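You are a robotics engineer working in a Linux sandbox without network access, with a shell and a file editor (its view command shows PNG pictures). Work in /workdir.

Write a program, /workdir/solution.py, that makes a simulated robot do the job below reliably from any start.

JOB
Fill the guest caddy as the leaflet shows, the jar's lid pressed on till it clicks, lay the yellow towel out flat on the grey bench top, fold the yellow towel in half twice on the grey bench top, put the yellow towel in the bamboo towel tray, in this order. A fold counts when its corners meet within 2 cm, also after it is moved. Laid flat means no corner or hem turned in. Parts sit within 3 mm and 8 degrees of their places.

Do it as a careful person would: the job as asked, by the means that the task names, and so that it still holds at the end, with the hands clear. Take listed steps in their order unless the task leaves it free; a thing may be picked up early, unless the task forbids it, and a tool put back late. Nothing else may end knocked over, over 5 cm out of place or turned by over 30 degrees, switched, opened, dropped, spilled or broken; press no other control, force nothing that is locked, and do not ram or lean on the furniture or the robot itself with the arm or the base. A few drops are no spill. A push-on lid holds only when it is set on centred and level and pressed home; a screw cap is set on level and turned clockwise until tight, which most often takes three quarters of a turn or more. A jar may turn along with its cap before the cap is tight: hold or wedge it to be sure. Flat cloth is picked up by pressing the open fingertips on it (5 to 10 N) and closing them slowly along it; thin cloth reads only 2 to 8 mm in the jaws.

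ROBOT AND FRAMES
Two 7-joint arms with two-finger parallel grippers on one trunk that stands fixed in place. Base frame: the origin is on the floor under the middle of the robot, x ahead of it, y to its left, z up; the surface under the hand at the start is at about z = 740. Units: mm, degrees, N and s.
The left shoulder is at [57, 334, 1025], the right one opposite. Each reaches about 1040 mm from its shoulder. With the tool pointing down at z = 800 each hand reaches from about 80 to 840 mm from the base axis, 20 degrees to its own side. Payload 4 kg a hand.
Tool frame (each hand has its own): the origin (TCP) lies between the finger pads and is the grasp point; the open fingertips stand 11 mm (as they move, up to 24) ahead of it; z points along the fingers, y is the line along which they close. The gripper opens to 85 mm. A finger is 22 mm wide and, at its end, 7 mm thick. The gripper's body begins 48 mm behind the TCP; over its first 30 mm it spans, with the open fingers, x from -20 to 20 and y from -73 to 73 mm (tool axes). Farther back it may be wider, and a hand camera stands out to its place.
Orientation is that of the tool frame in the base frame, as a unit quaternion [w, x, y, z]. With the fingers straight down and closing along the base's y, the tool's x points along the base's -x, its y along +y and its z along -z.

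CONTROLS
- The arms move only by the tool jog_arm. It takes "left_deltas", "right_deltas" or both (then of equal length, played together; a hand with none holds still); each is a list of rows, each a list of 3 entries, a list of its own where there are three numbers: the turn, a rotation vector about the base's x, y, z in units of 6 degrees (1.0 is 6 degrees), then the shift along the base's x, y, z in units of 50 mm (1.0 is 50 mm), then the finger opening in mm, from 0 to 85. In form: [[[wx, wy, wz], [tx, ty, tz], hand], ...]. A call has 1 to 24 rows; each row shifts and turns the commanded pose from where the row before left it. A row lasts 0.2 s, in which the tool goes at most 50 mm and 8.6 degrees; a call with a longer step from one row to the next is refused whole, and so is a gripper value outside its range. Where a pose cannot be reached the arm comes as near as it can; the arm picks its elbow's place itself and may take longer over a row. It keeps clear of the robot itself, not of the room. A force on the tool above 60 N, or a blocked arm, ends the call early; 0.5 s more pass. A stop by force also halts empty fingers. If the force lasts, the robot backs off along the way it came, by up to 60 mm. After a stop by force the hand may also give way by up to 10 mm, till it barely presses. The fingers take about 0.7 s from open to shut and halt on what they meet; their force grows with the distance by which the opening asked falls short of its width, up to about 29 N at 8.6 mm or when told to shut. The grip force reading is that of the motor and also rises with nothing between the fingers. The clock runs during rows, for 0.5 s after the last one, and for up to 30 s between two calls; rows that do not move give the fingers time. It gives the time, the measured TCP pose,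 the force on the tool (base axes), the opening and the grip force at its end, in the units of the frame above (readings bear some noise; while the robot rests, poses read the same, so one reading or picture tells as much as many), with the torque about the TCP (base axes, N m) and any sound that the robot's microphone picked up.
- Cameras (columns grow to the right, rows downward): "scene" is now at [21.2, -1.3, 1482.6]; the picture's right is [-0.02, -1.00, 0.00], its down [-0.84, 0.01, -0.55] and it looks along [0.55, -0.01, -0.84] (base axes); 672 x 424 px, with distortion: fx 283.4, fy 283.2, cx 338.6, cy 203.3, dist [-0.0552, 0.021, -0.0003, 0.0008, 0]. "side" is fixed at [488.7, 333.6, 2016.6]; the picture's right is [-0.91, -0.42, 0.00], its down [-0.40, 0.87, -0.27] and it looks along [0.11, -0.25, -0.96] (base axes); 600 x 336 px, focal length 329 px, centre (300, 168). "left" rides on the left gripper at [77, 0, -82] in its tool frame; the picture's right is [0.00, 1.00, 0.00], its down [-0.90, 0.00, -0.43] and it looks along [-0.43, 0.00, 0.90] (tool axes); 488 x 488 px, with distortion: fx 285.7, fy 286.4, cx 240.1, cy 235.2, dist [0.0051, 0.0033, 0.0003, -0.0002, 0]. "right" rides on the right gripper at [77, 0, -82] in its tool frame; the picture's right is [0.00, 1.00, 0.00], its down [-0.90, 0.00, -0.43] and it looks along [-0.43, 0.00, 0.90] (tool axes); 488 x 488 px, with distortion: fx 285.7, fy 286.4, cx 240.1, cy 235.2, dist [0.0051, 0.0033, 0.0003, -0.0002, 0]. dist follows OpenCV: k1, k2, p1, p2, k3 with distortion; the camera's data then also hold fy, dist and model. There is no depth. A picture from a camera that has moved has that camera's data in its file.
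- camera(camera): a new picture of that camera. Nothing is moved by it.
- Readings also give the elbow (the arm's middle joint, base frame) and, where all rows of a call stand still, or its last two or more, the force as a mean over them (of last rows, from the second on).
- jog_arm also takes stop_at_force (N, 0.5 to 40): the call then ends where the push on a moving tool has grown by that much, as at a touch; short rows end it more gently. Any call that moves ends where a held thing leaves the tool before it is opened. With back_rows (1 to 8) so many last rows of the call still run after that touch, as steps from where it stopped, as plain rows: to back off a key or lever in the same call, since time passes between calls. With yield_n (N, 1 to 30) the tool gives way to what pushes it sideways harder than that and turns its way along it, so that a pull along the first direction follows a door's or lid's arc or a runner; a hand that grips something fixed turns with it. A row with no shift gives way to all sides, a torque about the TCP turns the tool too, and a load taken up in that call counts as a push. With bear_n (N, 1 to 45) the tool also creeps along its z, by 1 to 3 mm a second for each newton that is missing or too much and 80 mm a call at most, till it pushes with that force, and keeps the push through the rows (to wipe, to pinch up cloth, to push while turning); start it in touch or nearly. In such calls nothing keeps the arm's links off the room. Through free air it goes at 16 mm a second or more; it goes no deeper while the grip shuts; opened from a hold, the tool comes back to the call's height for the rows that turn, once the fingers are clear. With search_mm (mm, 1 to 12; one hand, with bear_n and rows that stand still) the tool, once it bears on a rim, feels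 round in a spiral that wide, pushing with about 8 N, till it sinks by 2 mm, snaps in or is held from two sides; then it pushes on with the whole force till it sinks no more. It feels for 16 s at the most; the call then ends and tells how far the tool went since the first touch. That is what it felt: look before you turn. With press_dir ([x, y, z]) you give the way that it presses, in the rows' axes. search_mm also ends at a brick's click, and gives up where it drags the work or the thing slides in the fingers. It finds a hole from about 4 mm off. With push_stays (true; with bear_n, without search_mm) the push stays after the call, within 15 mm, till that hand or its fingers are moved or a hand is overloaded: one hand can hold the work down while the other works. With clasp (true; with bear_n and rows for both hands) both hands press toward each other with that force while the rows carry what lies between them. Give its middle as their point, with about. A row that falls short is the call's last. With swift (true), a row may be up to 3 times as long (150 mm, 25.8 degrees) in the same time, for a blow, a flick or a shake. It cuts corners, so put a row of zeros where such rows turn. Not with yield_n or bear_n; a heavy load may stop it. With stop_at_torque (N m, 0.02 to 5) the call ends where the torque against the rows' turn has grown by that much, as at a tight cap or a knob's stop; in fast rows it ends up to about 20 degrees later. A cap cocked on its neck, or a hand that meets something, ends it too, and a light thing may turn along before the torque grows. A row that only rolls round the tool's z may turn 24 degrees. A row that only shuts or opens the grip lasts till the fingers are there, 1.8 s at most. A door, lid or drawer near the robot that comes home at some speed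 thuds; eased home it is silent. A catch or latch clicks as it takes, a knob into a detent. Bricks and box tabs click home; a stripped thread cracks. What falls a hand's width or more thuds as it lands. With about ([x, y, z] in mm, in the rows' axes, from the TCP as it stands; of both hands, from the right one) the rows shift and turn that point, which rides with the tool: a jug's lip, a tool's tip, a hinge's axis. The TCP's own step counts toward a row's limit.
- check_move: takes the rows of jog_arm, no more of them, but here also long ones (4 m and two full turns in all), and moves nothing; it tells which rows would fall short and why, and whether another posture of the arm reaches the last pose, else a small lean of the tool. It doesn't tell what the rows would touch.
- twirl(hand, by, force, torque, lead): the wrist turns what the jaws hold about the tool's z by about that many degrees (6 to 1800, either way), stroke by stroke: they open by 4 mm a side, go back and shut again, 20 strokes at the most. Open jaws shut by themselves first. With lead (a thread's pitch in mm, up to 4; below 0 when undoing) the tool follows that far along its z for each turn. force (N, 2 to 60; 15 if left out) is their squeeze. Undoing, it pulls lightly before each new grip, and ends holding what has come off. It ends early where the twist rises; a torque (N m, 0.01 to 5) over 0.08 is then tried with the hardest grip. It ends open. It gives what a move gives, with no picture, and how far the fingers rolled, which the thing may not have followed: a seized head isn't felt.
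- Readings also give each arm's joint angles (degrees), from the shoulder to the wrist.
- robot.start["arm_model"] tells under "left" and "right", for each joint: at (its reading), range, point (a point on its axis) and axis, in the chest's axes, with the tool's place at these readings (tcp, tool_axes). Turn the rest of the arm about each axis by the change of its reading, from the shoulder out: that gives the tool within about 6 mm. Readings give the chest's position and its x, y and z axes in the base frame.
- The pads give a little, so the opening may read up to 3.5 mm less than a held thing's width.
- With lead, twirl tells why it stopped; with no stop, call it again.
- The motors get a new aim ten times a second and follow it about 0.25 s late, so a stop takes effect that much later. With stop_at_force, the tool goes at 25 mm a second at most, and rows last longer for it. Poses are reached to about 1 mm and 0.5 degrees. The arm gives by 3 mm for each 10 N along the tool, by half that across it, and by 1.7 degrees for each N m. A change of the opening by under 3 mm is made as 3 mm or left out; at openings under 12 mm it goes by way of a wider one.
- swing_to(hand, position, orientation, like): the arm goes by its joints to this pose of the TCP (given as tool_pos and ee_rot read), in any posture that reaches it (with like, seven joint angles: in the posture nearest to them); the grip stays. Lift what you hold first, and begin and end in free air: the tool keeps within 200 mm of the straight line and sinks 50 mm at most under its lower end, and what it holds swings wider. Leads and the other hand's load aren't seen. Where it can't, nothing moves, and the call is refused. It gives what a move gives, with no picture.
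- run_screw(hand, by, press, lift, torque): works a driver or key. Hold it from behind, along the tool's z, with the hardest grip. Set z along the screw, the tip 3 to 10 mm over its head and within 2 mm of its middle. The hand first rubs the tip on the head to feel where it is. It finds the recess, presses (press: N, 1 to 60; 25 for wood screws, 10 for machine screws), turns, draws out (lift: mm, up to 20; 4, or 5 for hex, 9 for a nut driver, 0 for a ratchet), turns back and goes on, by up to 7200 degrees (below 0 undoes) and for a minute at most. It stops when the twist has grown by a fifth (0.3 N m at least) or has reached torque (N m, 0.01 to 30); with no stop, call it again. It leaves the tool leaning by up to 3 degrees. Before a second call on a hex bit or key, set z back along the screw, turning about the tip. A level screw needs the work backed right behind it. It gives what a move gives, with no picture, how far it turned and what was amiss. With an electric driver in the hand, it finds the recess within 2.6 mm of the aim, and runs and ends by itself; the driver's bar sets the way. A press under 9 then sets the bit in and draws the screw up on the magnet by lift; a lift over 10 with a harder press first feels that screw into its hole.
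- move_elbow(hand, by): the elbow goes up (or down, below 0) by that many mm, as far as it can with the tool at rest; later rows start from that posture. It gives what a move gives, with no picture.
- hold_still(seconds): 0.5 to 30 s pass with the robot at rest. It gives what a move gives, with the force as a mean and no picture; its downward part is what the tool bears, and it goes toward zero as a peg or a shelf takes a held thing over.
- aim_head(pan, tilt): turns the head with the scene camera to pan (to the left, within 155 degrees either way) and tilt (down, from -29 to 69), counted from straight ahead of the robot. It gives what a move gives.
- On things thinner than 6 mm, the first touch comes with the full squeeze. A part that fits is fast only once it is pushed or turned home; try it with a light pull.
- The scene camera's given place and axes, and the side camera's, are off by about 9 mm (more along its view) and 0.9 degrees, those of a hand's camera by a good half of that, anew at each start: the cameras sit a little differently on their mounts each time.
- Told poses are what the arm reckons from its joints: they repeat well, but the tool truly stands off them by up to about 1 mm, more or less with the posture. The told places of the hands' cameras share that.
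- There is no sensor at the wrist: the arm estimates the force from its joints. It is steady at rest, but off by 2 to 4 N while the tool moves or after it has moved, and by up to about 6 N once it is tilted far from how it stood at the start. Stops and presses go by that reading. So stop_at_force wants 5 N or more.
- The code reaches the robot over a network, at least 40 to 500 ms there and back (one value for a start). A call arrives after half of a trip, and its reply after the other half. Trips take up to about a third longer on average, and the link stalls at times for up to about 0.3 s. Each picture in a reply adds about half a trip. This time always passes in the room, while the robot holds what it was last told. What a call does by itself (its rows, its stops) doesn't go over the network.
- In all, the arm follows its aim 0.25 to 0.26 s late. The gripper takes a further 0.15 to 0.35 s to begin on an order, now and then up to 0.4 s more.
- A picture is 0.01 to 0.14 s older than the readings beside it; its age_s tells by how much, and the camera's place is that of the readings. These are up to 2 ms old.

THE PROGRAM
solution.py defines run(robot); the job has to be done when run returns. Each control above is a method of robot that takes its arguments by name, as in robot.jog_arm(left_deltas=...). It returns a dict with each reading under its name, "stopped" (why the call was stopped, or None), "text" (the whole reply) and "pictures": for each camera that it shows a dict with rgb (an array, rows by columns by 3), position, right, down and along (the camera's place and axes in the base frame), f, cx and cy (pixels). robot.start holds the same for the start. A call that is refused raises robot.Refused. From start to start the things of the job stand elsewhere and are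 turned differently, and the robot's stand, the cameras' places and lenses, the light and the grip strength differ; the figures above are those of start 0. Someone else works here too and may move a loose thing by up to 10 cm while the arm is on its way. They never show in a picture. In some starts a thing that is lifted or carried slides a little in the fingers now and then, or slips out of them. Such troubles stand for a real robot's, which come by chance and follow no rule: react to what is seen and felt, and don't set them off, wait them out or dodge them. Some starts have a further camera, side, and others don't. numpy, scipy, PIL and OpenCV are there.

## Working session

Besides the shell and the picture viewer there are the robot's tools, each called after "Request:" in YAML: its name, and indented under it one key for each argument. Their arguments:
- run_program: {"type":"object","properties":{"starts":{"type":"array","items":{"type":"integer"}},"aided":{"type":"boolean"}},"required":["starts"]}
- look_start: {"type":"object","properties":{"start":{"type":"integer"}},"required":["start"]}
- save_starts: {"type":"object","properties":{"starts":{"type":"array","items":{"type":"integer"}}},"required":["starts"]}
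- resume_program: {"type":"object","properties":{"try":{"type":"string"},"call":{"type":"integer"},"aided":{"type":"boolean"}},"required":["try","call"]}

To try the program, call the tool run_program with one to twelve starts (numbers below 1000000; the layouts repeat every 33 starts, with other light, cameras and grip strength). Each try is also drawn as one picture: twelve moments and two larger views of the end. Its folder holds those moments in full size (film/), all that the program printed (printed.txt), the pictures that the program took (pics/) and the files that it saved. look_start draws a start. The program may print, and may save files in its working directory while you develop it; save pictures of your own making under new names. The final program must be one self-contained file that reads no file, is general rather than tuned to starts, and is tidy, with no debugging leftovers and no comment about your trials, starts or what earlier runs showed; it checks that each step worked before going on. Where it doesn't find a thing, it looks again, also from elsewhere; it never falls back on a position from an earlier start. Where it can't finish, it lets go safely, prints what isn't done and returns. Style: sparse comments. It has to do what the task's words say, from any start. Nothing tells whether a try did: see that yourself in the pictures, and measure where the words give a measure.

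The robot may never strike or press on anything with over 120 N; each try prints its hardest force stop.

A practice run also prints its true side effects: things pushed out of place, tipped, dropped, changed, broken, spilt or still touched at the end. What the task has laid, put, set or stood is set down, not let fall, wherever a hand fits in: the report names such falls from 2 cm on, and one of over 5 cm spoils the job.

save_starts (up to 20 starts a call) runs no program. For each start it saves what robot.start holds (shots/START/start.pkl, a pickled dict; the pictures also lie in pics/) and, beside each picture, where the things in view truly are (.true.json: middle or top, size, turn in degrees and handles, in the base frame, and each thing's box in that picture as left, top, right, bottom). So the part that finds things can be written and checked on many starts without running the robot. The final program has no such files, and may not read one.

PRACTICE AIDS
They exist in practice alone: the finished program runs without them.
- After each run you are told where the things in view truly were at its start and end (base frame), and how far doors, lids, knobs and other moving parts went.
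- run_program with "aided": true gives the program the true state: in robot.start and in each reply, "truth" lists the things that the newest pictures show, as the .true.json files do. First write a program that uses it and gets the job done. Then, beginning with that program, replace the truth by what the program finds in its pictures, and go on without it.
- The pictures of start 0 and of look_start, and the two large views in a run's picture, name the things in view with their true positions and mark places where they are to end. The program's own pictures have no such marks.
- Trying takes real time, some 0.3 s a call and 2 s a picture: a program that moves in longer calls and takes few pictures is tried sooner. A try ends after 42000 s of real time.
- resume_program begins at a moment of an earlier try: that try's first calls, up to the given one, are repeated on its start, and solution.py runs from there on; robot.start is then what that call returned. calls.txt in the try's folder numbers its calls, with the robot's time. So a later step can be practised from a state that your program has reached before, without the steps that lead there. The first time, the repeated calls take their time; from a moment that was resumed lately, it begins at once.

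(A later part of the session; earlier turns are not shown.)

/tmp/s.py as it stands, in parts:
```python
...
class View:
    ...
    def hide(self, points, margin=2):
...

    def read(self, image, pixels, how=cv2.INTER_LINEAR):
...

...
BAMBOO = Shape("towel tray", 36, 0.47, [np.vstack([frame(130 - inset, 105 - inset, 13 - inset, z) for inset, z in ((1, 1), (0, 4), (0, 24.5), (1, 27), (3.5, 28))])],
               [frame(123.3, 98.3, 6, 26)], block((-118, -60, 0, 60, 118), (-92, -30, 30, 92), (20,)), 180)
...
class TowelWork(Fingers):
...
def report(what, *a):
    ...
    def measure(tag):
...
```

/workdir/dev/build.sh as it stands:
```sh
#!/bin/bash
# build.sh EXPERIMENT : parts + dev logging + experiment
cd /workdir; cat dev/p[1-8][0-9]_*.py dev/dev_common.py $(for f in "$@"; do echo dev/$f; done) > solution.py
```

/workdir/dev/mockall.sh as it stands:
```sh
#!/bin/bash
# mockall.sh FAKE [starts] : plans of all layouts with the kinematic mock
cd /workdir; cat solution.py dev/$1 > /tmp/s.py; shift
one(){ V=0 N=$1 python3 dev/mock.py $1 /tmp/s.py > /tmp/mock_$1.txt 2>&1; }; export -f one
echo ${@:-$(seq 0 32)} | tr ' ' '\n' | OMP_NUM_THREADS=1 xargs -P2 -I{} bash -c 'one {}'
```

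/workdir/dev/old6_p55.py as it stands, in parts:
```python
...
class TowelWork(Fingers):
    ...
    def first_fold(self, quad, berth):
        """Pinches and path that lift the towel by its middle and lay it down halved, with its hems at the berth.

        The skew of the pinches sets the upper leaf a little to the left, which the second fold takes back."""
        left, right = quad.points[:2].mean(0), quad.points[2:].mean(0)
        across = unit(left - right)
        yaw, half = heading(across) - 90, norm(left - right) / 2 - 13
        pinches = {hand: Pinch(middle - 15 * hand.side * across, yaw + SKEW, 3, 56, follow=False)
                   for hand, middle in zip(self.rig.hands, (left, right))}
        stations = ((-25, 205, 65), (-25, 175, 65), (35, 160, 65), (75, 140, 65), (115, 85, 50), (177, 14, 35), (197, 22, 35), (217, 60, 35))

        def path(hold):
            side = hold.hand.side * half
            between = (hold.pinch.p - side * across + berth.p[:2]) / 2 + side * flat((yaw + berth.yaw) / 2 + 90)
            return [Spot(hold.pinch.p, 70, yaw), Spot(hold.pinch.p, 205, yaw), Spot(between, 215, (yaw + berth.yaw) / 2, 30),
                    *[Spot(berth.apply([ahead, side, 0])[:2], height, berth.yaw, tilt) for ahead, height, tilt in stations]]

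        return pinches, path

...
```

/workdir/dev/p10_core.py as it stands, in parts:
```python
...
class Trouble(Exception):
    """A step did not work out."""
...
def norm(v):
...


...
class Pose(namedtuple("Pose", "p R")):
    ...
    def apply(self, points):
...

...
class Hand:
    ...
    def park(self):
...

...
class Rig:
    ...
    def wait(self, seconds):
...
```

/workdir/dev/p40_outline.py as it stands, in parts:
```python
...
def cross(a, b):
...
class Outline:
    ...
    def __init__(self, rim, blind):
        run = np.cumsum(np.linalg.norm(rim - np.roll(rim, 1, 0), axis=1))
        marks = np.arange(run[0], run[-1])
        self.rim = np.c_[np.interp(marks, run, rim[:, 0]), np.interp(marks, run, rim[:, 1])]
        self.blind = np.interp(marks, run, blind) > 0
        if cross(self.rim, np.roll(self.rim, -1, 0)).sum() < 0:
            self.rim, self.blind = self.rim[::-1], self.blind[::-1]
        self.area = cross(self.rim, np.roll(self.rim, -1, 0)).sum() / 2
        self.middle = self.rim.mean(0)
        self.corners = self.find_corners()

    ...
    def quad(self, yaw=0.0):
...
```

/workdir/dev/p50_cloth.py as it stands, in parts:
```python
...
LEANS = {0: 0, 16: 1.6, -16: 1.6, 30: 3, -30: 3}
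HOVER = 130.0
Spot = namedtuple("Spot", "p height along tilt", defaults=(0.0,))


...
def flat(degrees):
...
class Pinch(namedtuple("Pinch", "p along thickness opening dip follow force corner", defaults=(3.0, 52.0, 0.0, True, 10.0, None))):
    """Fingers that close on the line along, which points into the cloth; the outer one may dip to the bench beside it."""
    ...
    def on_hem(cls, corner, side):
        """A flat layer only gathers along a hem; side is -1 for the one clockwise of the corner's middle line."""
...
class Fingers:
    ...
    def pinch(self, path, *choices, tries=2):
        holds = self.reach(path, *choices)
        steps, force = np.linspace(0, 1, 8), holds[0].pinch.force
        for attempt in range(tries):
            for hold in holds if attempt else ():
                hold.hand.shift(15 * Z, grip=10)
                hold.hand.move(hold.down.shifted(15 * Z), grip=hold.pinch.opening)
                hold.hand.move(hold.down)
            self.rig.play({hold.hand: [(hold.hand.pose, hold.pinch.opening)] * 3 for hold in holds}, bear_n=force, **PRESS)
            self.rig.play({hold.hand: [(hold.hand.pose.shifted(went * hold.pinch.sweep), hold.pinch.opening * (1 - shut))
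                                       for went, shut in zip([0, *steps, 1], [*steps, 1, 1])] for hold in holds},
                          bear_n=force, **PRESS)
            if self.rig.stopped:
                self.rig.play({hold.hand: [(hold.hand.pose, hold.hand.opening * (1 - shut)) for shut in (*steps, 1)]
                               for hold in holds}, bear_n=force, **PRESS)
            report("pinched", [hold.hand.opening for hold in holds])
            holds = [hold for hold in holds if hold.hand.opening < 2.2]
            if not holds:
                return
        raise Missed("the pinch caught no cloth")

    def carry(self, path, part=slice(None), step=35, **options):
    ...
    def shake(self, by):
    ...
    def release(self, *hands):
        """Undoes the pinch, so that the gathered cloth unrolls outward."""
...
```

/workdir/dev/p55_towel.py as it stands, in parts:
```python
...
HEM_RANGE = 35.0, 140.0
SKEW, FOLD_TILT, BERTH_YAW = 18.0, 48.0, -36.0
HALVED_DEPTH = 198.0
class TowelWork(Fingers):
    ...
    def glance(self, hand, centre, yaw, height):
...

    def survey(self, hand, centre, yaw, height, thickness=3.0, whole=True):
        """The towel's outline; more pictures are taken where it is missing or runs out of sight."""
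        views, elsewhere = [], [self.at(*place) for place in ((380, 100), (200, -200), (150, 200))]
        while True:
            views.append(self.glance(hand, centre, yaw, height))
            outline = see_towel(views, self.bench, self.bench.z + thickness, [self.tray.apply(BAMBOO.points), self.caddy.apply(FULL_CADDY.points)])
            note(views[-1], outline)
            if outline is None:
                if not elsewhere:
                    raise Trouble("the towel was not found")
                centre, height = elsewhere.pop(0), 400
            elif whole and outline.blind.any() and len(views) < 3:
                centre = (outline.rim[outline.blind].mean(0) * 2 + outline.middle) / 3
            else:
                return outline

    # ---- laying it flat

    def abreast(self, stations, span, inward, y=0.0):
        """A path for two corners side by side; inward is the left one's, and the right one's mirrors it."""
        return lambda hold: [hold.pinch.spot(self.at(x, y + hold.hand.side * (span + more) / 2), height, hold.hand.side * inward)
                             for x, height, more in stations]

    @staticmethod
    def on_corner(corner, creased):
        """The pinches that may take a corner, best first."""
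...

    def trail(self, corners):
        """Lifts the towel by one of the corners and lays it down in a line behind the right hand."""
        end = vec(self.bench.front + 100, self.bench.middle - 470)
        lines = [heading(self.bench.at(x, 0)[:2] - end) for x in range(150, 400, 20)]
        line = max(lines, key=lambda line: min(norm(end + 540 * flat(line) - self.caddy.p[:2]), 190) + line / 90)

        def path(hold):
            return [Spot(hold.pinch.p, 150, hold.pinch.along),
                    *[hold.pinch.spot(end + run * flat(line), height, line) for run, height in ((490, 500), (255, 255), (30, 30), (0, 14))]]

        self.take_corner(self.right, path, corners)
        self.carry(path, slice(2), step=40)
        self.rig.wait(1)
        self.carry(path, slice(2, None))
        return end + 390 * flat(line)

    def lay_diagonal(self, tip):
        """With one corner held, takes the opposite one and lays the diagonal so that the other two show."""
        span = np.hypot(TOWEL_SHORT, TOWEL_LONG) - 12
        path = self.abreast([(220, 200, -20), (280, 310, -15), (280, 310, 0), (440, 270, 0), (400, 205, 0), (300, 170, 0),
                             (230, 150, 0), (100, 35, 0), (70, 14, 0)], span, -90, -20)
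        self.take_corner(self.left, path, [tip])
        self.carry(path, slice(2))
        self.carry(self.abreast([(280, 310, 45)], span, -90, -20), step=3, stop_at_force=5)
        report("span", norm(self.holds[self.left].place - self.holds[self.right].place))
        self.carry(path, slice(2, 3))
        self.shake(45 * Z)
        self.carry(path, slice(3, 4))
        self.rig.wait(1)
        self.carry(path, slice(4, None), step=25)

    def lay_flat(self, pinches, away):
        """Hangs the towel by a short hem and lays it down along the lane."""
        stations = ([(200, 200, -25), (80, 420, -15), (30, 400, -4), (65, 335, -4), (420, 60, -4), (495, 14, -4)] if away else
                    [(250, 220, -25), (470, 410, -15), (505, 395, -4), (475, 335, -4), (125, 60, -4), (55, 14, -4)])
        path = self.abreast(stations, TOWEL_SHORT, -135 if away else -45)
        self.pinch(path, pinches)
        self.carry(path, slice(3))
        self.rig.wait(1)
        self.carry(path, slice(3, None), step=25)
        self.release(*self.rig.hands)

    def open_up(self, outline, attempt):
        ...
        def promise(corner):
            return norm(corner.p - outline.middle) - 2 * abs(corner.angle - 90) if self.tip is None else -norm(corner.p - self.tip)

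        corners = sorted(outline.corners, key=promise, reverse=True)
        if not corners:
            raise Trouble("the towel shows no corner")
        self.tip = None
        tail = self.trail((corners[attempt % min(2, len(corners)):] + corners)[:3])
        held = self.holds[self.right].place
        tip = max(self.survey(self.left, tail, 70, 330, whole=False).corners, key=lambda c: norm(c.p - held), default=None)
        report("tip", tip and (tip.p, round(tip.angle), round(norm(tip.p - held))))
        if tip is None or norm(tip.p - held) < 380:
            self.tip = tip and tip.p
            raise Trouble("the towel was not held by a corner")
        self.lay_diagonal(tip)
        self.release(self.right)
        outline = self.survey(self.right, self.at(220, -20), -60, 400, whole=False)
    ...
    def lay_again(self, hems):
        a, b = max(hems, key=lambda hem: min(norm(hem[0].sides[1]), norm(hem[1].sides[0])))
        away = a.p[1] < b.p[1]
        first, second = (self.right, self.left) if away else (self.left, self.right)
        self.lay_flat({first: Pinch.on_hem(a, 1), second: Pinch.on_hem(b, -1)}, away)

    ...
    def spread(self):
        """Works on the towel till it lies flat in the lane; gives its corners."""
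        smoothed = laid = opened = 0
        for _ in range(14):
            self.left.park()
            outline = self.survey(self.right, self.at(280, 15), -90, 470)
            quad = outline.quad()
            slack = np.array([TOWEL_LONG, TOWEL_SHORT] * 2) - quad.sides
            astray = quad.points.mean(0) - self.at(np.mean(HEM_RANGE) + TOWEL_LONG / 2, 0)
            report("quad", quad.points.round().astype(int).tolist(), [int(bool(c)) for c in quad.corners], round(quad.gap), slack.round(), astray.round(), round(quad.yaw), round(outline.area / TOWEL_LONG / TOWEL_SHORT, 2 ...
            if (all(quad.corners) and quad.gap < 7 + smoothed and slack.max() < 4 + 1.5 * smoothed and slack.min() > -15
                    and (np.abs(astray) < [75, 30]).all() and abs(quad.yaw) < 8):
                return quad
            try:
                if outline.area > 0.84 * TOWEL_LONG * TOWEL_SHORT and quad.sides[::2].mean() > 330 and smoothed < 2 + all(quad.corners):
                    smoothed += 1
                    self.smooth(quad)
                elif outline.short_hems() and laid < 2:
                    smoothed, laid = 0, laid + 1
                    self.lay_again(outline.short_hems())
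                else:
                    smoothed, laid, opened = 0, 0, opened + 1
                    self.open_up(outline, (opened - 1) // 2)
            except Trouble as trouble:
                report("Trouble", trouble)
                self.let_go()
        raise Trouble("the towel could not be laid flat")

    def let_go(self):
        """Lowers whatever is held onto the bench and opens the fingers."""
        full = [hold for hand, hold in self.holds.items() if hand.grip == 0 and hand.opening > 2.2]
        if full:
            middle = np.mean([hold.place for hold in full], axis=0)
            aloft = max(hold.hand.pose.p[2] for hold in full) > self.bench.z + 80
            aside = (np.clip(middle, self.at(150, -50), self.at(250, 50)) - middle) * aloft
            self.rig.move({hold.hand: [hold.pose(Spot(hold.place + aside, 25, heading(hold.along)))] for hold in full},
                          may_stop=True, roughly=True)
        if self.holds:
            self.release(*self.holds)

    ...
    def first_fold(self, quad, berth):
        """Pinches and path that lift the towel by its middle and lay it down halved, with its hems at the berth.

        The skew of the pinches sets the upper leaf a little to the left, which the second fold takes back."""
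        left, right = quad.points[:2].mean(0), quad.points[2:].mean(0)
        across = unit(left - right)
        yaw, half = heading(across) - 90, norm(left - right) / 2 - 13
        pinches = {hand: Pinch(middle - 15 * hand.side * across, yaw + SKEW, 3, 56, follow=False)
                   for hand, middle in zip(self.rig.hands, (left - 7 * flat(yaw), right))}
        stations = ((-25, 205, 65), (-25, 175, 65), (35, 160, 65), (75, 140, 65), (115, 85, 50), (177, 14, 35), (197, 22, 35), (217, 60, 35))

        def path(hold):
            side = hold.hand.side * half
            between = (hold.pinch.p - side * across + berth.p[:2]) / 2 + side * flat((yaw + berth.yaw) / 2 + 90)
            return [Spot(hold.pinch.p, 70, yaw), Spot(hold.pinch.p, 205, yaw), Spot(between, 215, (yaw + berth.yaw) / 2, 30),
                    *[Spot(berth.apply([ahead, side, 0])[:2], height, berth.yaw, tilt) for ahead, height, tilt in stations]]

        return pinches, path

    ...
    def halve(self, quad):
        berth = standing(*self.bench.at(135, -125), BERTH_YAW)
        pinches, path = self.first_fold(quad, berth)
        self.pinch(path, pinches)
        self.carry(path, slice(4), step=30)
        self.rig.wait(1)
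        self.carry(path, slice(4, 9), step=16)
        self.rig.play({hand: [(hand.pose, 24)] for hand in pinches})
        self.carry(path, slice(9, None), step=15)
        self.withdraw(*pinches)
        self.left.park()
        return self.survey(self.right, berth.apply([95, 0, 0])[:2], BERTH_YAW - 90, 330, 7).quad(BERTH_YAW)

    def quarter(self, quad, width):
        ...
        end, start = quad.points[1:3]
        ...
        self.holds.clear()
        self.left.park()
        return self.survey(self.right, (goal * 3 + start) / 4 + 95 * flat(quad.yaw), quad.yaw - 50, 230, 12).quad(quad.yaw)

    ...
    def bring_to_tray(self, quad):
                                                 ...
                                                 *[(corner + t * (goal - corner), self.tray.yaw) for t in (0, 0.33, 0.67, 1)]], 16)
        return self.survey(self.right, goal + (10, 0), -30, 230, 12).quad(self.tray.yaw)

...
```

```bash
cd /workdir; grep -A40 "SCORE slid" runs/049_start164/log.txt | sed -E 's/F\[[^]]*\]//g; s/ +/ /g' | cut -c1-220 | head -24; grep -B1 "SCORE slid" runs/049_start1{64,32,48}/log.txt | cut -c1-200; ls runs/049_start164/film
```

```text
SCORE slid t 370.7 open 0.28 top 783.0 spread 38 pairs [9, 20] [[284, -277, 743], [297, -292, 760], [290, -270, 756], [264, -274, 751]]
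 > plan 0.0 [('right', 90, 0, 66, array([ 461.9, -357.5]))]
#127 jog_a t=373.5 w=2387 r [ 464.8 -357.6 902.2] j[ 4 28 11 99 -5 62 96] o66.3 
#128 jog_a t=375.4 w=2394 r [ 467.1 -357.7 774. ] j[ 2 41 9 105 -8 43 99] o69.8 
#129 jog_a t=376.7 w=2407 {'bear_n': 10.0, 'press_dir': [0, 0, -1]} r [ 468.1 -358. 770.2] j[ 2 42 9 105 -8 42 99] o70.1 
#130 jog_a t=384.7 w=2479 {'bear_n': 10.0, 'press_dir': [0, 0, -1]} r [ 441. -356.2 772.5] j[ 2 40 9 110 -8 39 99] o35.3 
 > pinched [35.3]
#131 jog_a t=387.8 w=2512 r [ 537.3 -351.4 873.2] j[ 3 34 9 94 -6 53 98] o33.2 
#132 jog_a t=391.6 w=2548 r [ 697.6 -349.4 794.3] j[ 2 58 8 59 -9 63 97] o33.2 
#133 jog_a t=398.4 w=2616 r [ 726.4 -349.9 793.9] j[ 1 62 8 49 -8 69 96] o66.0 
#134 jog_a t=399.8 w=2621 r [ 725.9 -349.4 924.3] j[ 0 57 8 38 -7 86 95] o66.0 
#135 jog_a t=402.1 w=2625 r [ 626.1 -340.9 1040.4] j[ -5 43 -2 45 -3 98 142] o85.2 
#136 camera right ('[[454, -356, 777], [561, -283, 761], [549, -264, 749], [456, -358, 787]]', 0.29, 793.0)
 > tray towel tray [ 646.8 -350.1 754. ] yaw -1.1 q 0.39 0.31 1.00 err [68.8 -1.1 0. ] tilt 0 |
#137 jog_a t=403.2 w=2629 r [ 626.1 -340.6 1039.2] j[ -5 43 -3 44 -3 99 142] o85.2 
#138 camera right ('[[454, -356, 777], [561, -283, 761], [549, -264, 749], [456, -358, 787]]', 0.29, 793.0)
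 outline area 43006 blind 0.00 [ 449. -450.] a91 s45/201 [ 495. -445.] a22 s14/34 [ 505. -449.] a104 s126/19 [ 632. -445.] a2 s82/125 [ 698. -414.] a103 s40/16 [ 739. -309.] a111 s45/76 [ 549. -262.] a96 s23/157 [ 493. -
 > in tray [-189.9 -100.4] [101.1 106.7]
SCORE tray t 403.2 open 0.29 top 793.0 spread 132 pairs [3, 22] [[454, -356, 777], [561, -283, 761], [549, -264, 749], [456, -358, 787]]
Traceback (most recent call last):
 File "solution.py", line 2052, in run
 try: f(robot)
 ~^^^^^^^
 File "solution.py", line 2149, in run
runs/049_start164/log.txt-  > slid [[466, -272], [265, -277], [267, -418], [508, -446]] [201. 141. 243. 179.] 28
runs/049_start164/log.txt:SCORE slid t 370.7 open 0.28 top 783.0 spread 38 pairs [9, 20] [[284, -277, 743], [297, -292, 760], [290, -270, 756], [264, -274, 751]]
--
runs/049_start132/log.txt-  > slid [[475, -379], [272, -365], [268, -522], [463, -514]] [204. 157. 195. 136.] 11
runs/049_start132/log.txt:SCORE slid t 322.5 open 0.27 top 772.0 spread 18 pairs [8, 10] [[269, -377, 743], [278, -381, 761], [271, -364, 755], [263, -372, 749]]
--
runs/049_start148/log.txt-  > slid [[521, -489], [308, -481], [317, -631], [512, -621]] [214. 151. 195. 132.] 11
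runs/049_start148/log.txt:SCORE slid t 333.4 open 0.28 top 781.0 spread 25 pairs [11, 14] [[322, -481, 743], [315, -495, 760], [319, -470, 758], [307, -478, 743]]
00_0s.png
01_24s.png
02_42s.png
03_65s.png
04_95s.png
05_120s.png
06_153s.png
07_192s.png
08_230s.png
09_284s.png
10_341s.png
11_404s.png
```

```bash
cd /workdir; cat > dev/queue.txt <<'E'
skew=-34,poses=((0,0,0),(0,0,-34),(0,0,-65),(0,0,35))
skew=-17,poses=((0,0,0),(0,0,-34),(0,0,-65))
skew=0,poses=((0,0,0),(0,0,-35),(0,0,-65))
E
dev/build.sh x8.py x40.py x47.py; dev/mockall.sh fake42.py 11; tail -3 /tmp/mock_11.txt | cut -c1-200
```

```text
H (0, 0, 35) 48 15 23 / 42 -108 -10 w 136 259 z 743 754
H (0, 0, 35) 48 15 23 / 42 -108 -10 w 136 259 z 743 754
1.8042311668395996
```

Request:
resume_program:
  try: "018_start11"
  call: 58
  aided: true

```text
start 11: the program ran to its end; ended at 165 s after 18 calls; force stops 0; side effects: guest towel is still touched; picture: runs/059_start11/film.png
truly, at the start (base frame, mm): walnut guest caddy middle [614.0, 190.0, 753.0], turned -112.0 degrees; green shampoo bottle middle [730.0, 430.0, 786.0], turned -86.0 degrees; yellow conditioner bottle middle [723.0, 519.0, 786.0], turned -86.0 degrees; blue shower gel bottle middle [733.0, 385.0, 786.0], turned -86.0 degrees; pink body milk bottle middle [727.0, 475.0, 786.0], turned -86.0 degrees; cotton pad jar middle [655.0, 494.0, 769.0], turned -86.0 degrees; white tumbler middle [662.0, 399.0, 785.0], turned -86.0 degrees; guest soap dish middle [523.0, 472.0, 754.0], turned -86.0 degrees; lavender soap bar middle [588.0, 484.0, 758.0], turned -86.0 degrees; wooden jar lid middle [592.0, 394.0, 754.0], turned -86.0 degrees; yellow towel middle [622.0, -98.0, 762.0], its own corners [[636.0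, 6.0, 743.0], [538.0, -87.0, 754.0], [489.0, -192.0, 744.0], [680.0, -18.0, 766.0]], 25% lying open; grey bench top top [600.0, -10.0, 740.0], turned -90.0 degrees; bamboo towel tray top [630.0, -450.0, 746.0], turned -90.0 degrees; cream toiletries tray middle [624.0, 442.0, 746.0], turned -86.0 degrees
truly, at the end (base frame, mm): walnut guest caddy middle [614.0, 190.0, 753.0], turned -112.0 degrees; green shampoo bottle middle [730.0, 430.0, 786.0], turned -86.0 degrees; yellow conditioner bottle middle [723.0, 519.0, 786.0], turned -86.0 degrees; blue shower gel bottle middle [733.0, 385.0, 786.0], turned -86.0 degrees; pink body milk bottle middle [727.0, 475.0, 786.0], turned -86.0 degrees; cotton pad jar middle [655.0, 494.0, 769.0], turned -86.0 degrees; white tumbler middle [662.0, 399.0, 785.0], turned -86.0 degrees; guest soap dish middle [523.0, 472.0, 754.0], turned -86.0 degrees; lavender soap bar middle [588.0, 484.0, 758.0], turned -86.0 degrees; wooden jar lid middle [592.0, 394.0, 754.0], turned -86.0 degrees; yellow towel middle [447.0, -174.0, 887.0], its own corners [[410.0, -15.0, 801.0], [479.0, -304.0, 805.0], [483.0, -335.0, 800.0], [403.0, -56.0, 800.0]], 10% lying open; grey bench top top [600.0, -10.0, 740.0], turned -90.0 degrees; bamboo towel tray top [630.0, -450.0, 746.0], turned -90.0 degrees; bamboo towel tray middle [630.0, -450.0, 754.0], turned -90.0 degrees
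{'skew': -34, 'poses': ((0, 0, 0), (0, 0, -34), (0, 0, -65), (0, 0, 35))}
o 6.0 6.5
H (0, 0, 0) -18 -41 0 / -20 -35 2 w 297 291 z 805 800
H (0, 0, -34) -68 -42 -9 / -43 -38 4 w 294 292 z 808 798
H (0, 0, -65) -106 -32 -15 / -80 -27 8 w 291 287 z 812 798
H (0, 0, 35) -16 -37 -2 / -4 -31 -5 w 297 291 z 802 805
```

Request:
resume_program:
  try: "018_start11"
  call: 58
  aided: true

```text
start 11: the program ran to its end; ended at 163 s after 15 calls; force stops 0; side effects: guest towel is still touched; picture: runs/060_start11/film.png
truly, at the start (base frame, mm): walnut guest caddy middle [614.0, 190.0, 753.0], turned -112.0 degrees; green shampoo bottle middle [730.0, 430.0, 786.0], turned -86.0 degrees; yellow conditioner bottle middle [723.0, 519.0, 786.0], turned -86.0 degrees; blue shower gel bottle middle [733.0, 385.0, 786.0], turned -86.0 degrees; pink body milk bottle middle [727.0, 475.0, 786.0], turned -86.0 degrees; cotton pad jar middle [655.0, 494.0, 769.0], turned -86.0 degrees; white tumbler middle [662.0, 399.0, 785.0], turned -86.0 degrees; guest soap dish middle [523.0, 472.0, 754.0], turned -86.0 degrees; lavender soap bar middle [588.0, 484.0, 758.0], turned -86.0 degrees; wooden jar lid middle [592.0, 394.0, 754.0], turned -86.0 degrees; yellow towel middle [622.0, -98.0, 762.0], its own corners [[636.0, 6.0, 743.0], [538.0, -87.0, 754.0], [489.0, -192.0, 744.0], [680.0, -18.0, 766.0]], 25% lying open; grey bench top top [600.0, -10.0, 740.0], turned -90.0 degrees; bamboo towel tray top [630.0, -450.0, 746.0], turned -90.0 degrees; cream toiletries tray middle [624.0, 442.0, 746.0], turned -86.0 degrees
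truly, at the end (base frame, mm): walnut guest caddy middle [614.0, 190.0, 753.0], turned -112.0 degrees; green shampoo bottle middle [730.0, 430.0, 786.0], turned -86.0 degrees; yellow conditioner bottle middle [723.0, 519.0, 786.0], turned -86.0 degrees; blue shower gel bottle middle [733.0, 385.0, 786.0], turned -86.0 degrees; pink body milk bottle middle [727.0, 475.0, 786.0], turned -86.0 degrees; cotton pad jar middle [655.0, 494.0, 769.0], turned -86.0 degrees; white tumbler middle [662.0, 399.0, 785.0], turned -86.0 degrees; guest soap dish middle [523.0, 472.0, 754.0], turned -86.0 degrees; lavender soap bar middle [588.0, 484.0, 758.0], turned -86.0 degrees; wooden jar lid middle [592.0, 394.0, 754.0], turned -86.0 degrees; yellow towel middle [448.0, -175.0, 884.0], its own corners [[457.0, -38.0, 789.0], [493.0, -318.0, 802.0], [416.0, -316.0, 791.0], [410.0, -34.0, 791.0]], 12% lying open; grey bench top top [600.0, -10.0, 740.0], turned -90.0 degrees; bamboo towel tray top [630.0, -450.0, 746.0], turned -90.0 degrees; bamboo towel tray middle [630.0, -450.0, 754.0], turned -90.0 degrees
{'skew': -17, 'poses': ((0, 0, 0), (0, 0, -34), (0, 0, -65))}
o 6.5 6.5
H (0, 0, 0) -18 -8 2 / -37 -15 -24 w 285 291 z 787 815
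H (0, 0, -34) -78 -7 -1 / -67 -12 -17 w 286 290 z 789 807
H (0, 0, -65) -46 10 1 / -77 14 -12 w 285 282 z 789 803
```

Request:
resume_program:
  try: "018_start11"
  call: 58
  aided: true

```text
start 11: the program ran to its end; ended at 162 s after 15 calls; force stops 0; side effects: guest towel is still touched; picture: runs/061_start11/film.png
truly, at the start (base frame, mm): walnut guest caddy middle [614.0, 190.0, 753.0], turned -112.0 degrees; green shampoo bottle middle [730.0, 430.0, 786.0], turned -86.0 degrees; yellow conditioner bottle middle [723.0, 519.0, 786.0], turned -86.0 degrees; blue shower gel bottle middle [733.0, 385.0, 786.0], turned -86.0 degrees; pink body milk bottle middle [727.0, 475.0, 786.0], turned -86.0 degrees; cotton pad jar middle [655.0, 494.0, 769.0], turned -86.0 degrees; white tumbler middle [662.0, 399.0, 785.0], turned -86.0 degrees; guest soap dish middle [523.0, 472.0, 754.0], turned -86.0 degrees; lavender soap bar middle [588.0, 484.0, 758.0], turned -86.0 degrees; wooden jar lid middle [592.0, 394.0, 754.0], turned -86.0 degrees; yellow towel middle [622.0, -98.0, 762.0], its own corners [[636.0, 6.0, 743.0], [538.0, -87.0, 754.0], [489.0, -192.0, 744.0], [680.0, -18.0, 766.0]], 25% lying open; grey bench top top [600.0, -10.0, 740.0], turned -90.0 degrees; bamboo towel tray top [630.0, -450.0, 746.0], turned -90.0 degrees; cream toiletries tray middle [624.0, 442.0, 746.0], turned -86.0 degrees
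truly, at the end (base frame, mm): walnut guest caddy middle [614.0, 190.0, 753.0], turned -112.0 degrees; green shampoo bottle middle [730.0, 430.0, 786.0], turned -86.0 degrees; yellow conditioner bottle middle [723.0, 519.0, 786.0], turned -86.0 degrees; blue shower gel bottle middle [733.0, 385.0, 786.0], turned -86.0 degrees; pink body milk bottle middle [727.0, 475.0, 786.0], turned -86.0 degrees; cotton pad jar middle [655.0, 494.0, 769.0], turned -86.0 degrees; white tumbler middle [662.0, 399.0, 785.0], turned -86.0 degrees; guest soap dish middle [523.0, 472.0, 754.0], turned -86.0 degrees; lavender soap bar middle [588.0, 484.0, 758.0], turned -86.0 degrees; wooden jar lid middle [592.0, 394.0, 754.0], turned -86.0 degrees; yellow towel middle [446.0, -170.0, 878.0], its own corners [[454.0, -29.0, 785.0], [448.0, -311.0, 783.0], [439.0, -311.0, 783.0], [421.0, -28.0, 788.0]], 7% lying open; grey bench top top [600.0, -10.0, 740.0], turned -90.0 degrees; bamboo towel tray top [630.0, -450.0, 746.0], turned -90.0 degrees; bamboo towel tray middle [630.0, -450.0, 754.0], turned -90.0 degrees
{'skew': 0, 'poses': ((0, 0, 0), (0, 0, -35), (0, 0, -65))}
o 4.1 5.5
H (0, 0, 0) -27 -12 5 / -8 -4 1 w 296 289 z 780 781
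H (0, 0, -35) -33 -5 3 / -8 -2 0 w 292 289 z 782 782
H (0, 0, -65) -33 0 3 / -8 0 0 w 282 284 z 785 783
```

```bash
cd /workdir; cp dev/p55_towel.py dev/old7_p55.py; python3 - <<'E'
def sub(p,*pairs):
    s=open(p).read()
    for a,b in pairs:
        assert s.count(a)==1,(p,a,s.count(a)); s=s.replace(a,b)
    open(p,'w').write(s)
sub('dev/p40_outline.py',('''        self.area = cross(self.rim, np.roll(self.rim, -1, 0)).sum() / 2
        self.middle = self.rim.mean(0)
''','''        slices = cross(self.rim, np.roll(self.rim, -1, 0)) / 2
        self.area = slices.sum()
        self.middle = slices @ (self.rim + np.roll(self.rim, -1, 0)) / (3 * self.area)
'''))
sub('dev/p50_cloth.py',('''            holds = [hold for hold in holds if hold.hand.opening < 2.2]
''','''            if any(hold.hand.opening > THICKEST for hold in holds):
                self.release(*self.holds)
                raise Trouble("the pinch caught something else than the towel")
            holds = [hold for hold in holds if hold.hand.opening < THINNEST]
'''),('HOVER = 130.0\n','HOVER = 130.0\nTHINNEST, THICKEST = 2.2, 24.0\n'))
sub('dev/p55_towel.py',('SKEW, FOLD_TILT, BERTH_YAW = 18.0','SKEW, FOLD_TILT, BERTH_YAW = 34.0'),
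('hand.opening > 2.2]','hand.opening > THINNEST]'),
('''    def survey(self, hand, centre, yaw, height, thickness=3.0, whole=True):''','''    def survey(self, hand, centre, yaw, height, thickness=3.0, whole=True, hidden=None):'''),
('''            views.append(self.glance(hand, centre, yaw, height))
''','''            views.append(self.glance(hand, centre, yaw, height))
            if hidden is not None:
                views[-1].hide(hidden, 6)
'''),
('''    def trail(self, corners):
        """Lifts the towel by one of the corners and lays it down in a line behind the right hand."""''','''    def trail(self, corners):
        """Lifts the towel by one of the corners and lays it in a line behind the right hand; gives the opposite corner."""'''),
('''        self.carry(path, slice(2), step=40)
        self.rig.wait(1)
        self.carry(path, slice(2, None))
        return end + 390 * flat(line)
''','''        for again in (False, True):
            self.carry(path, slice(again, 2), step=40)
            if again:
                self.shake(45 * Z)
            self.rig.wait(1)
            self.carry(path, slice(2, None))
            held, seen = self.holds[self.right].place, self.survey(self.left, end + 390 * flat(line), 70, 330, whole=False)
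            tip = max(seen.corners, key=lambda c: norm(c.p - held), default=None)
            report("tip", tip and (tip.p, round(tip.angle), round(norm(tip.p - held))))
            if tip and norm(tip.p - held) > 380:
                return tip
            self.tip = tip and tip.p
            self.left.park()
        raise Trouble("the towel was not held by a corner")
'''),
('''            return norm(corner.p - outline.middle) - 2 * abs(corner.angle - 90) if self.tip is None else -norm(corner.p - self.tip)

        corners = sorted(outline.corners, key=promise, reverse=True)
        if not corners:
            raise Trouble("the towel shows no corner")
        self.tip = None
        tail = self.trail((corners[attempt % min(2, len(corners)):] + corners)[:3])
        held = self.holds[self.right].place
        tip = max(self.survey(self.left, tail, 70, 330, whole=False).corners, key=lambda c: norm(c.p - held), default=None)
        report("tip", tip and (tip.p, round(tip.angle), round(norm(tip.p - held))))
        if tip is None or norm(tip.p - held) < 380:
            self.tip = tip and tip.p
            raise Trouble("the towel was not held by a corner")
        self.lay_diagonal(tip)
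''','''            if self.tip is not None:
                return -norm(corner.p - self.tip)
            return norm(corner.p - outline.middle) - 2 * max(0, abs(corner.angle - 85) - 15)

        corners = sorted(outline.corners, key=promise, reverse=True)
        if not corners:
            raise Trouble("the towel shows no corner")
        self.tip = None
        tip = self.trail((corners[attempt % min(2, len(corners)):] + corners)[:3])
        self.tip = None
        self.lay_diagonal(tip)
'''),
('''    def lay_flat(self, pinches, away):''','''    def lay_flat(self, pinches, away, shaken=False):'''),
('''        self.carry(path, slice(3))
        self.rig.wait(1)
        self.carry(path, slice(3, None), step=25)
        self.release(*self.rig.hands)''','''        self.carry(path, slice(2))
        if shaken:
            self.shake(35 * Z)
        self.carry(path, slice(2, 3))
        self.rig.wait(1)
        self.carry(path, slice(3, None), step=25)
        self.release(*self.rig.hands)'''),
('second: Pinch.on_hem(b, -1)}, away)','second: Pinch.on_hem(b, -1)}, away, shaken=True)'),
('smoothed < 2 + all(quad.corners)','smoothed < 1 + 2 * all(quad.corners)'),
('zip(self.rig.hands, (left - 7 * flat(yaw), right))}','zip(self.rig.hands, (left, right))}'),
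('''        stations = ((-25, 205, 65), (-25, 175, 65), (35, 160, 65), (75, 140, 65), (115, 85, 50), (177, 14, 35), (197, 22, 35), (217, 60, 35))
''','''        stations = ((-25, 205, 65, 12), (-25, 175, 65, 12), (35, 160, 65, 5), (75, 140, 65, 0), (115, 85, 50, 0), (177, 14, 35, 0),
                    (197, 22, 35, 0), (217, 60, 35, 0))
'''),
('''                    *[Spot(berth.apply([ahead, side, 0])[:2], height, berth.yaw, tilt) for ahead, height, tilt in stations]]''',
'''                    *[Spot(berth.apply([ahead, 0, 0])[:2] + side * flat(berth.yaw + lag + 90), height, berth.yaw + lag, tilt)
                      for ahead, height, tilt, lag in stations]]'''),
('''        return self.survey(self.right, berth.apply([95, 0, 0])[:2], BERTH_YAW - 90, 330, 7).quad(BERTH_YAW)''','''        return self.measure(berth.apply([95, 0, 0])[:2], BERTH_YAW - 90, 330, 7).quad(BERTH_YAW)'''),
('''self.survey(self.right, (goal * 3 + start) / 4''','''self.measure((goal * 3 + start) / 4'''),
('''self.survey(self.right, goal + (10, 0), -30, 230, 12)''','''self.measure(goal + (10, 0), -30, 230, 12)'''),
('''    # ---- laying it flat
''','''    def measure(self, centre, yaw, height, thickness):
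        """The outline of a folded towel that lies clear of the tray."""
        return self.survey(self.right, centre, yaw, height, thickness, whole=False, hidden=self.tray.apply(BAMBOO.points))

    # ---- laying it flat
'''))
E
cat dev/x41.py; cat > dev/x48.py <<'E'
FULL=lambda s: False
CAP=400
E
dev/build.sh x8.py x40.py x48.py; dev/mockall.sh fake40.py 3 7 16 17 24 32; for n in 3 7 16 17 24 32; do grep -E "LIMIT|ARMS|Error|Trouble|plan" /tmp/mock_$n.txt | cut -c1-110 | sed -E 's/, array\([^)]*\)//g'; echo; done
```

```text
DROPS={139:('green bottle',.5),162:('blue bottle',.95)}
@guarded
def run(robot):
    global CAP
    if START in DROPS:
        CAP=700; return do_caddy(robot)
    w=towel_only(robot); TowelWork(w.rig,w.caddy).finish()
CAP=450
  > plan 1.8 [('right', 90, 0, 36)]
  > plan 9.8 [('left', 90, 0, 36)]
  > plan 0.9 [('right', -90, 0, 52.0)]
  > plan 3.1 [('right', -90, 0, 0), ('left', 90, -16, 0)]
  > plan 1.5 [('right', -90, 0, 0), ('left', -90, 0, 0)]
  > plan 2.0 [('right', 90, 0, 52.0), ('left', 90, 0, 52.0)]
  > plan 0.3 [('right', 90, 0, 56), ('left', 90, 0, 56)]
TypeError: _survey() got an unexpected keyword argument 'hidden'
TypeError: _survey() got an unexpected keyword argument 'hidden'

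  > plan 2.5 [('right', 90, 0, 36)]
  > plan 2.4 [('left', 90, 0, 36)]
  > plan 2.0 [('right', 90, 0, 52.0)]
  > plan 2.9 [('right', 90, 0, 0), ('left', 90, 0, 0)]
  > plan 1.5 [('right', 90, 0, 0), ('left', 90, 0, 0)]
  > plan 1.9 [('right', 90, 0, 52.0), ('left', 90, 0, 52.0)]
  > plan 1.0 [('right', -90, 0, 56), ('left', 90, 0, 56)]
TypeError: _survey() got an unexpected keyword argument 'hidden'
TypeError: _survey() got an unexpected keyword argument 'hidden'

  > plan 2.1 [('right', 90, 0, 36)]
  > plan 0.2 [('left', 90, 0, 36)]
  > plan 1.9 [('right', -90, 0, 52.0)]
  > plan 3.7 [('right', -90, 0, 0), ('left', 90, -16, 0)]
  > plan 1.1 [('right', -90, 0, 0), ('left', 90, 0, 0)]
  > plan 2.6 [('right', -90, 0, 52.0), ('left', 90, -16, 52.0, array([ 431. , -123.4]
  > plan 1.7 [('right', -90, 0, 56), ('left', 90, 0, 56)]
TypeError: _survey() got an unexpected keyword argument 'hidden'
TypeError: _survey() got an unexpected keyword argument 'hidden'

  > plan 1.0 [('right', 90, 0, 36)]
  > plan 2.5 [('left', 90, 0, 36)]
  > plan 1.4 [('right', -90, 0, 52.0)]
  > plan 3.4 [('right', -90, 0, 0), ('left', 90, -16, 0)]
  > plan 1.5 [('right', -90, 0, 0), ('left', -90, 0, 0)]
  > plan 3.6 [('right', 90, 0, 52.0), ('left', 90, 0, 52.0)]
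  > plan 2.1 [('right', 90, 0, 56), ('left', 90, 0, 56)]
TypeError: _survey() got an unexpected keyword argument 'hidden'
TypeError: _survey() got an unexpected keyword argument 'hidden'

  > plan 1.7 [('right', 90, 0, 36)]
  > plan 1.3 [('left', 90, 0, 36)]
  > plan 0.9 [('right', 90, 0, 52.0)]
  > plan 3.4 [('right', 90, 0, 0), ('left', 90, 0, 0)]
  > plan 1.5 [('right', 90, 0, 0), ('left', 90, 0, 0)]
  > plan 3.0 [('right', -90, 0, 52.0), ('left', -90, 0, 52.0)]
  > plan 1.7 [('right', 90, 0, 56), ('left', 90, 0, 56)]
TypeError: _survey() got an unexpected keyword argument 'hidden'
TypeError: _survey() got an unexpected keyword argument 'hidden'

  > plan 3.1 [('right', 90, 0, 36)]
  > plan 2.2 [('left', 90, 0, 36)]
  > plan 2.9 [('right', -90, 0, 52.0)]
  > plan 2.6 [('right', -90, 0, 0), ('left', -90, 0, 0)]
  > plan 1.5 [('right', -90, 0, 0), ('left', -90, 0, 0)]
  > plan 2.5 [('right', -90, 0, 52.0), ('left', -90, 0, 52.0)]
  > plan 1.6 [('right', 90, 0, 56), ('left', -90, 0, 56)]
TypeError: _survey() got an unexpected keyword argument 'hidden'
TypeError: _survey() got an unexpected keyword argument 'hidden'
```

```bash
cd /workdir; grep -n "def _survey" dev/fake40.py; sed -i -E 's/(def _survey\([^)]*)\)/\1,hidden=None)/' dev/fake40.py;  dev/mockall.sh fake40.py 3 7 16 17 24 32; for n in 3 7 16 17 24 32; do grep -E "LIMIT|ARMS|Error|Trouble|plan" /tmp/mock_$n.txt | tail -n +7 | cut -c1-110 | sed -E 's/, array\([^)]*\)//g' | tr '\n' ' '; echo; done
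```

```text
34:def _survey(w,hand,centre,yaw,height,thickness=3,whole=True):
  > plan 0.3 [('right', 90, 0, 56), ('left', 90, 0, 56)]   > plan 3.2 [('right', 90, 0, 78), ('left', -90, 0, 78)]   > plan 1.8 [('right', -90, 0, 72)]   > plan 1.5 [('right', 90, 0, 66)] 
  > plan 1.0 [('right', -90, 0, 56), ('left', 90, 0, 56)]   > plan 2.3 [('right', 90, 0, 78), ('left', -90, 0, 78)]   > plan 0.4 [('right', -90, 0, 72)]   > plan 0.0 [('right', 90, 0, 66)] 
  > plan 1.7 [('right', -90, 0, 56), ('left', 90, 0, 56)]   > plan 5.3 [('right', 90, 0, 78), ('left', -90, 0, 78)]   > plan 0.0 [('right', -90, 0, 72)]   > plan 0.0 [('right', 90, 0, 66)] 
  > plan 2.1 [('right', 90, 0, 56), ('left', 90, 0, 56)]   > plan 5.7 [('right', 90, 0, 78), ('left', -90, 0, 78)]   > plan 0.3 [('right', -90, 0, 72)]   > plan 0.0 [('right', 90, 0, 66)] 
  > plan 1.7 [('right', 90, 0, 56), ('left', 90, 0, 56)]   > plan 2.7 [('right', 90, 0, 78), ('left', -90, 0, 78)]   > plan 0.4 [('right', -90, 0, 72)]   > plan 0.2 [('right', 90, 0, 66)] 
  > plan 1.6 [('right', 90, 0, 56), ('left', -90, 0, 56)]   > plan 1.7 [('right', 90, 0, 78), ('left', -90, 0, 78)]   > plan 0.4 [('right', -90, 0, 72)]   > plan 1.5 [('right', 90, 0, 66)] 
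```

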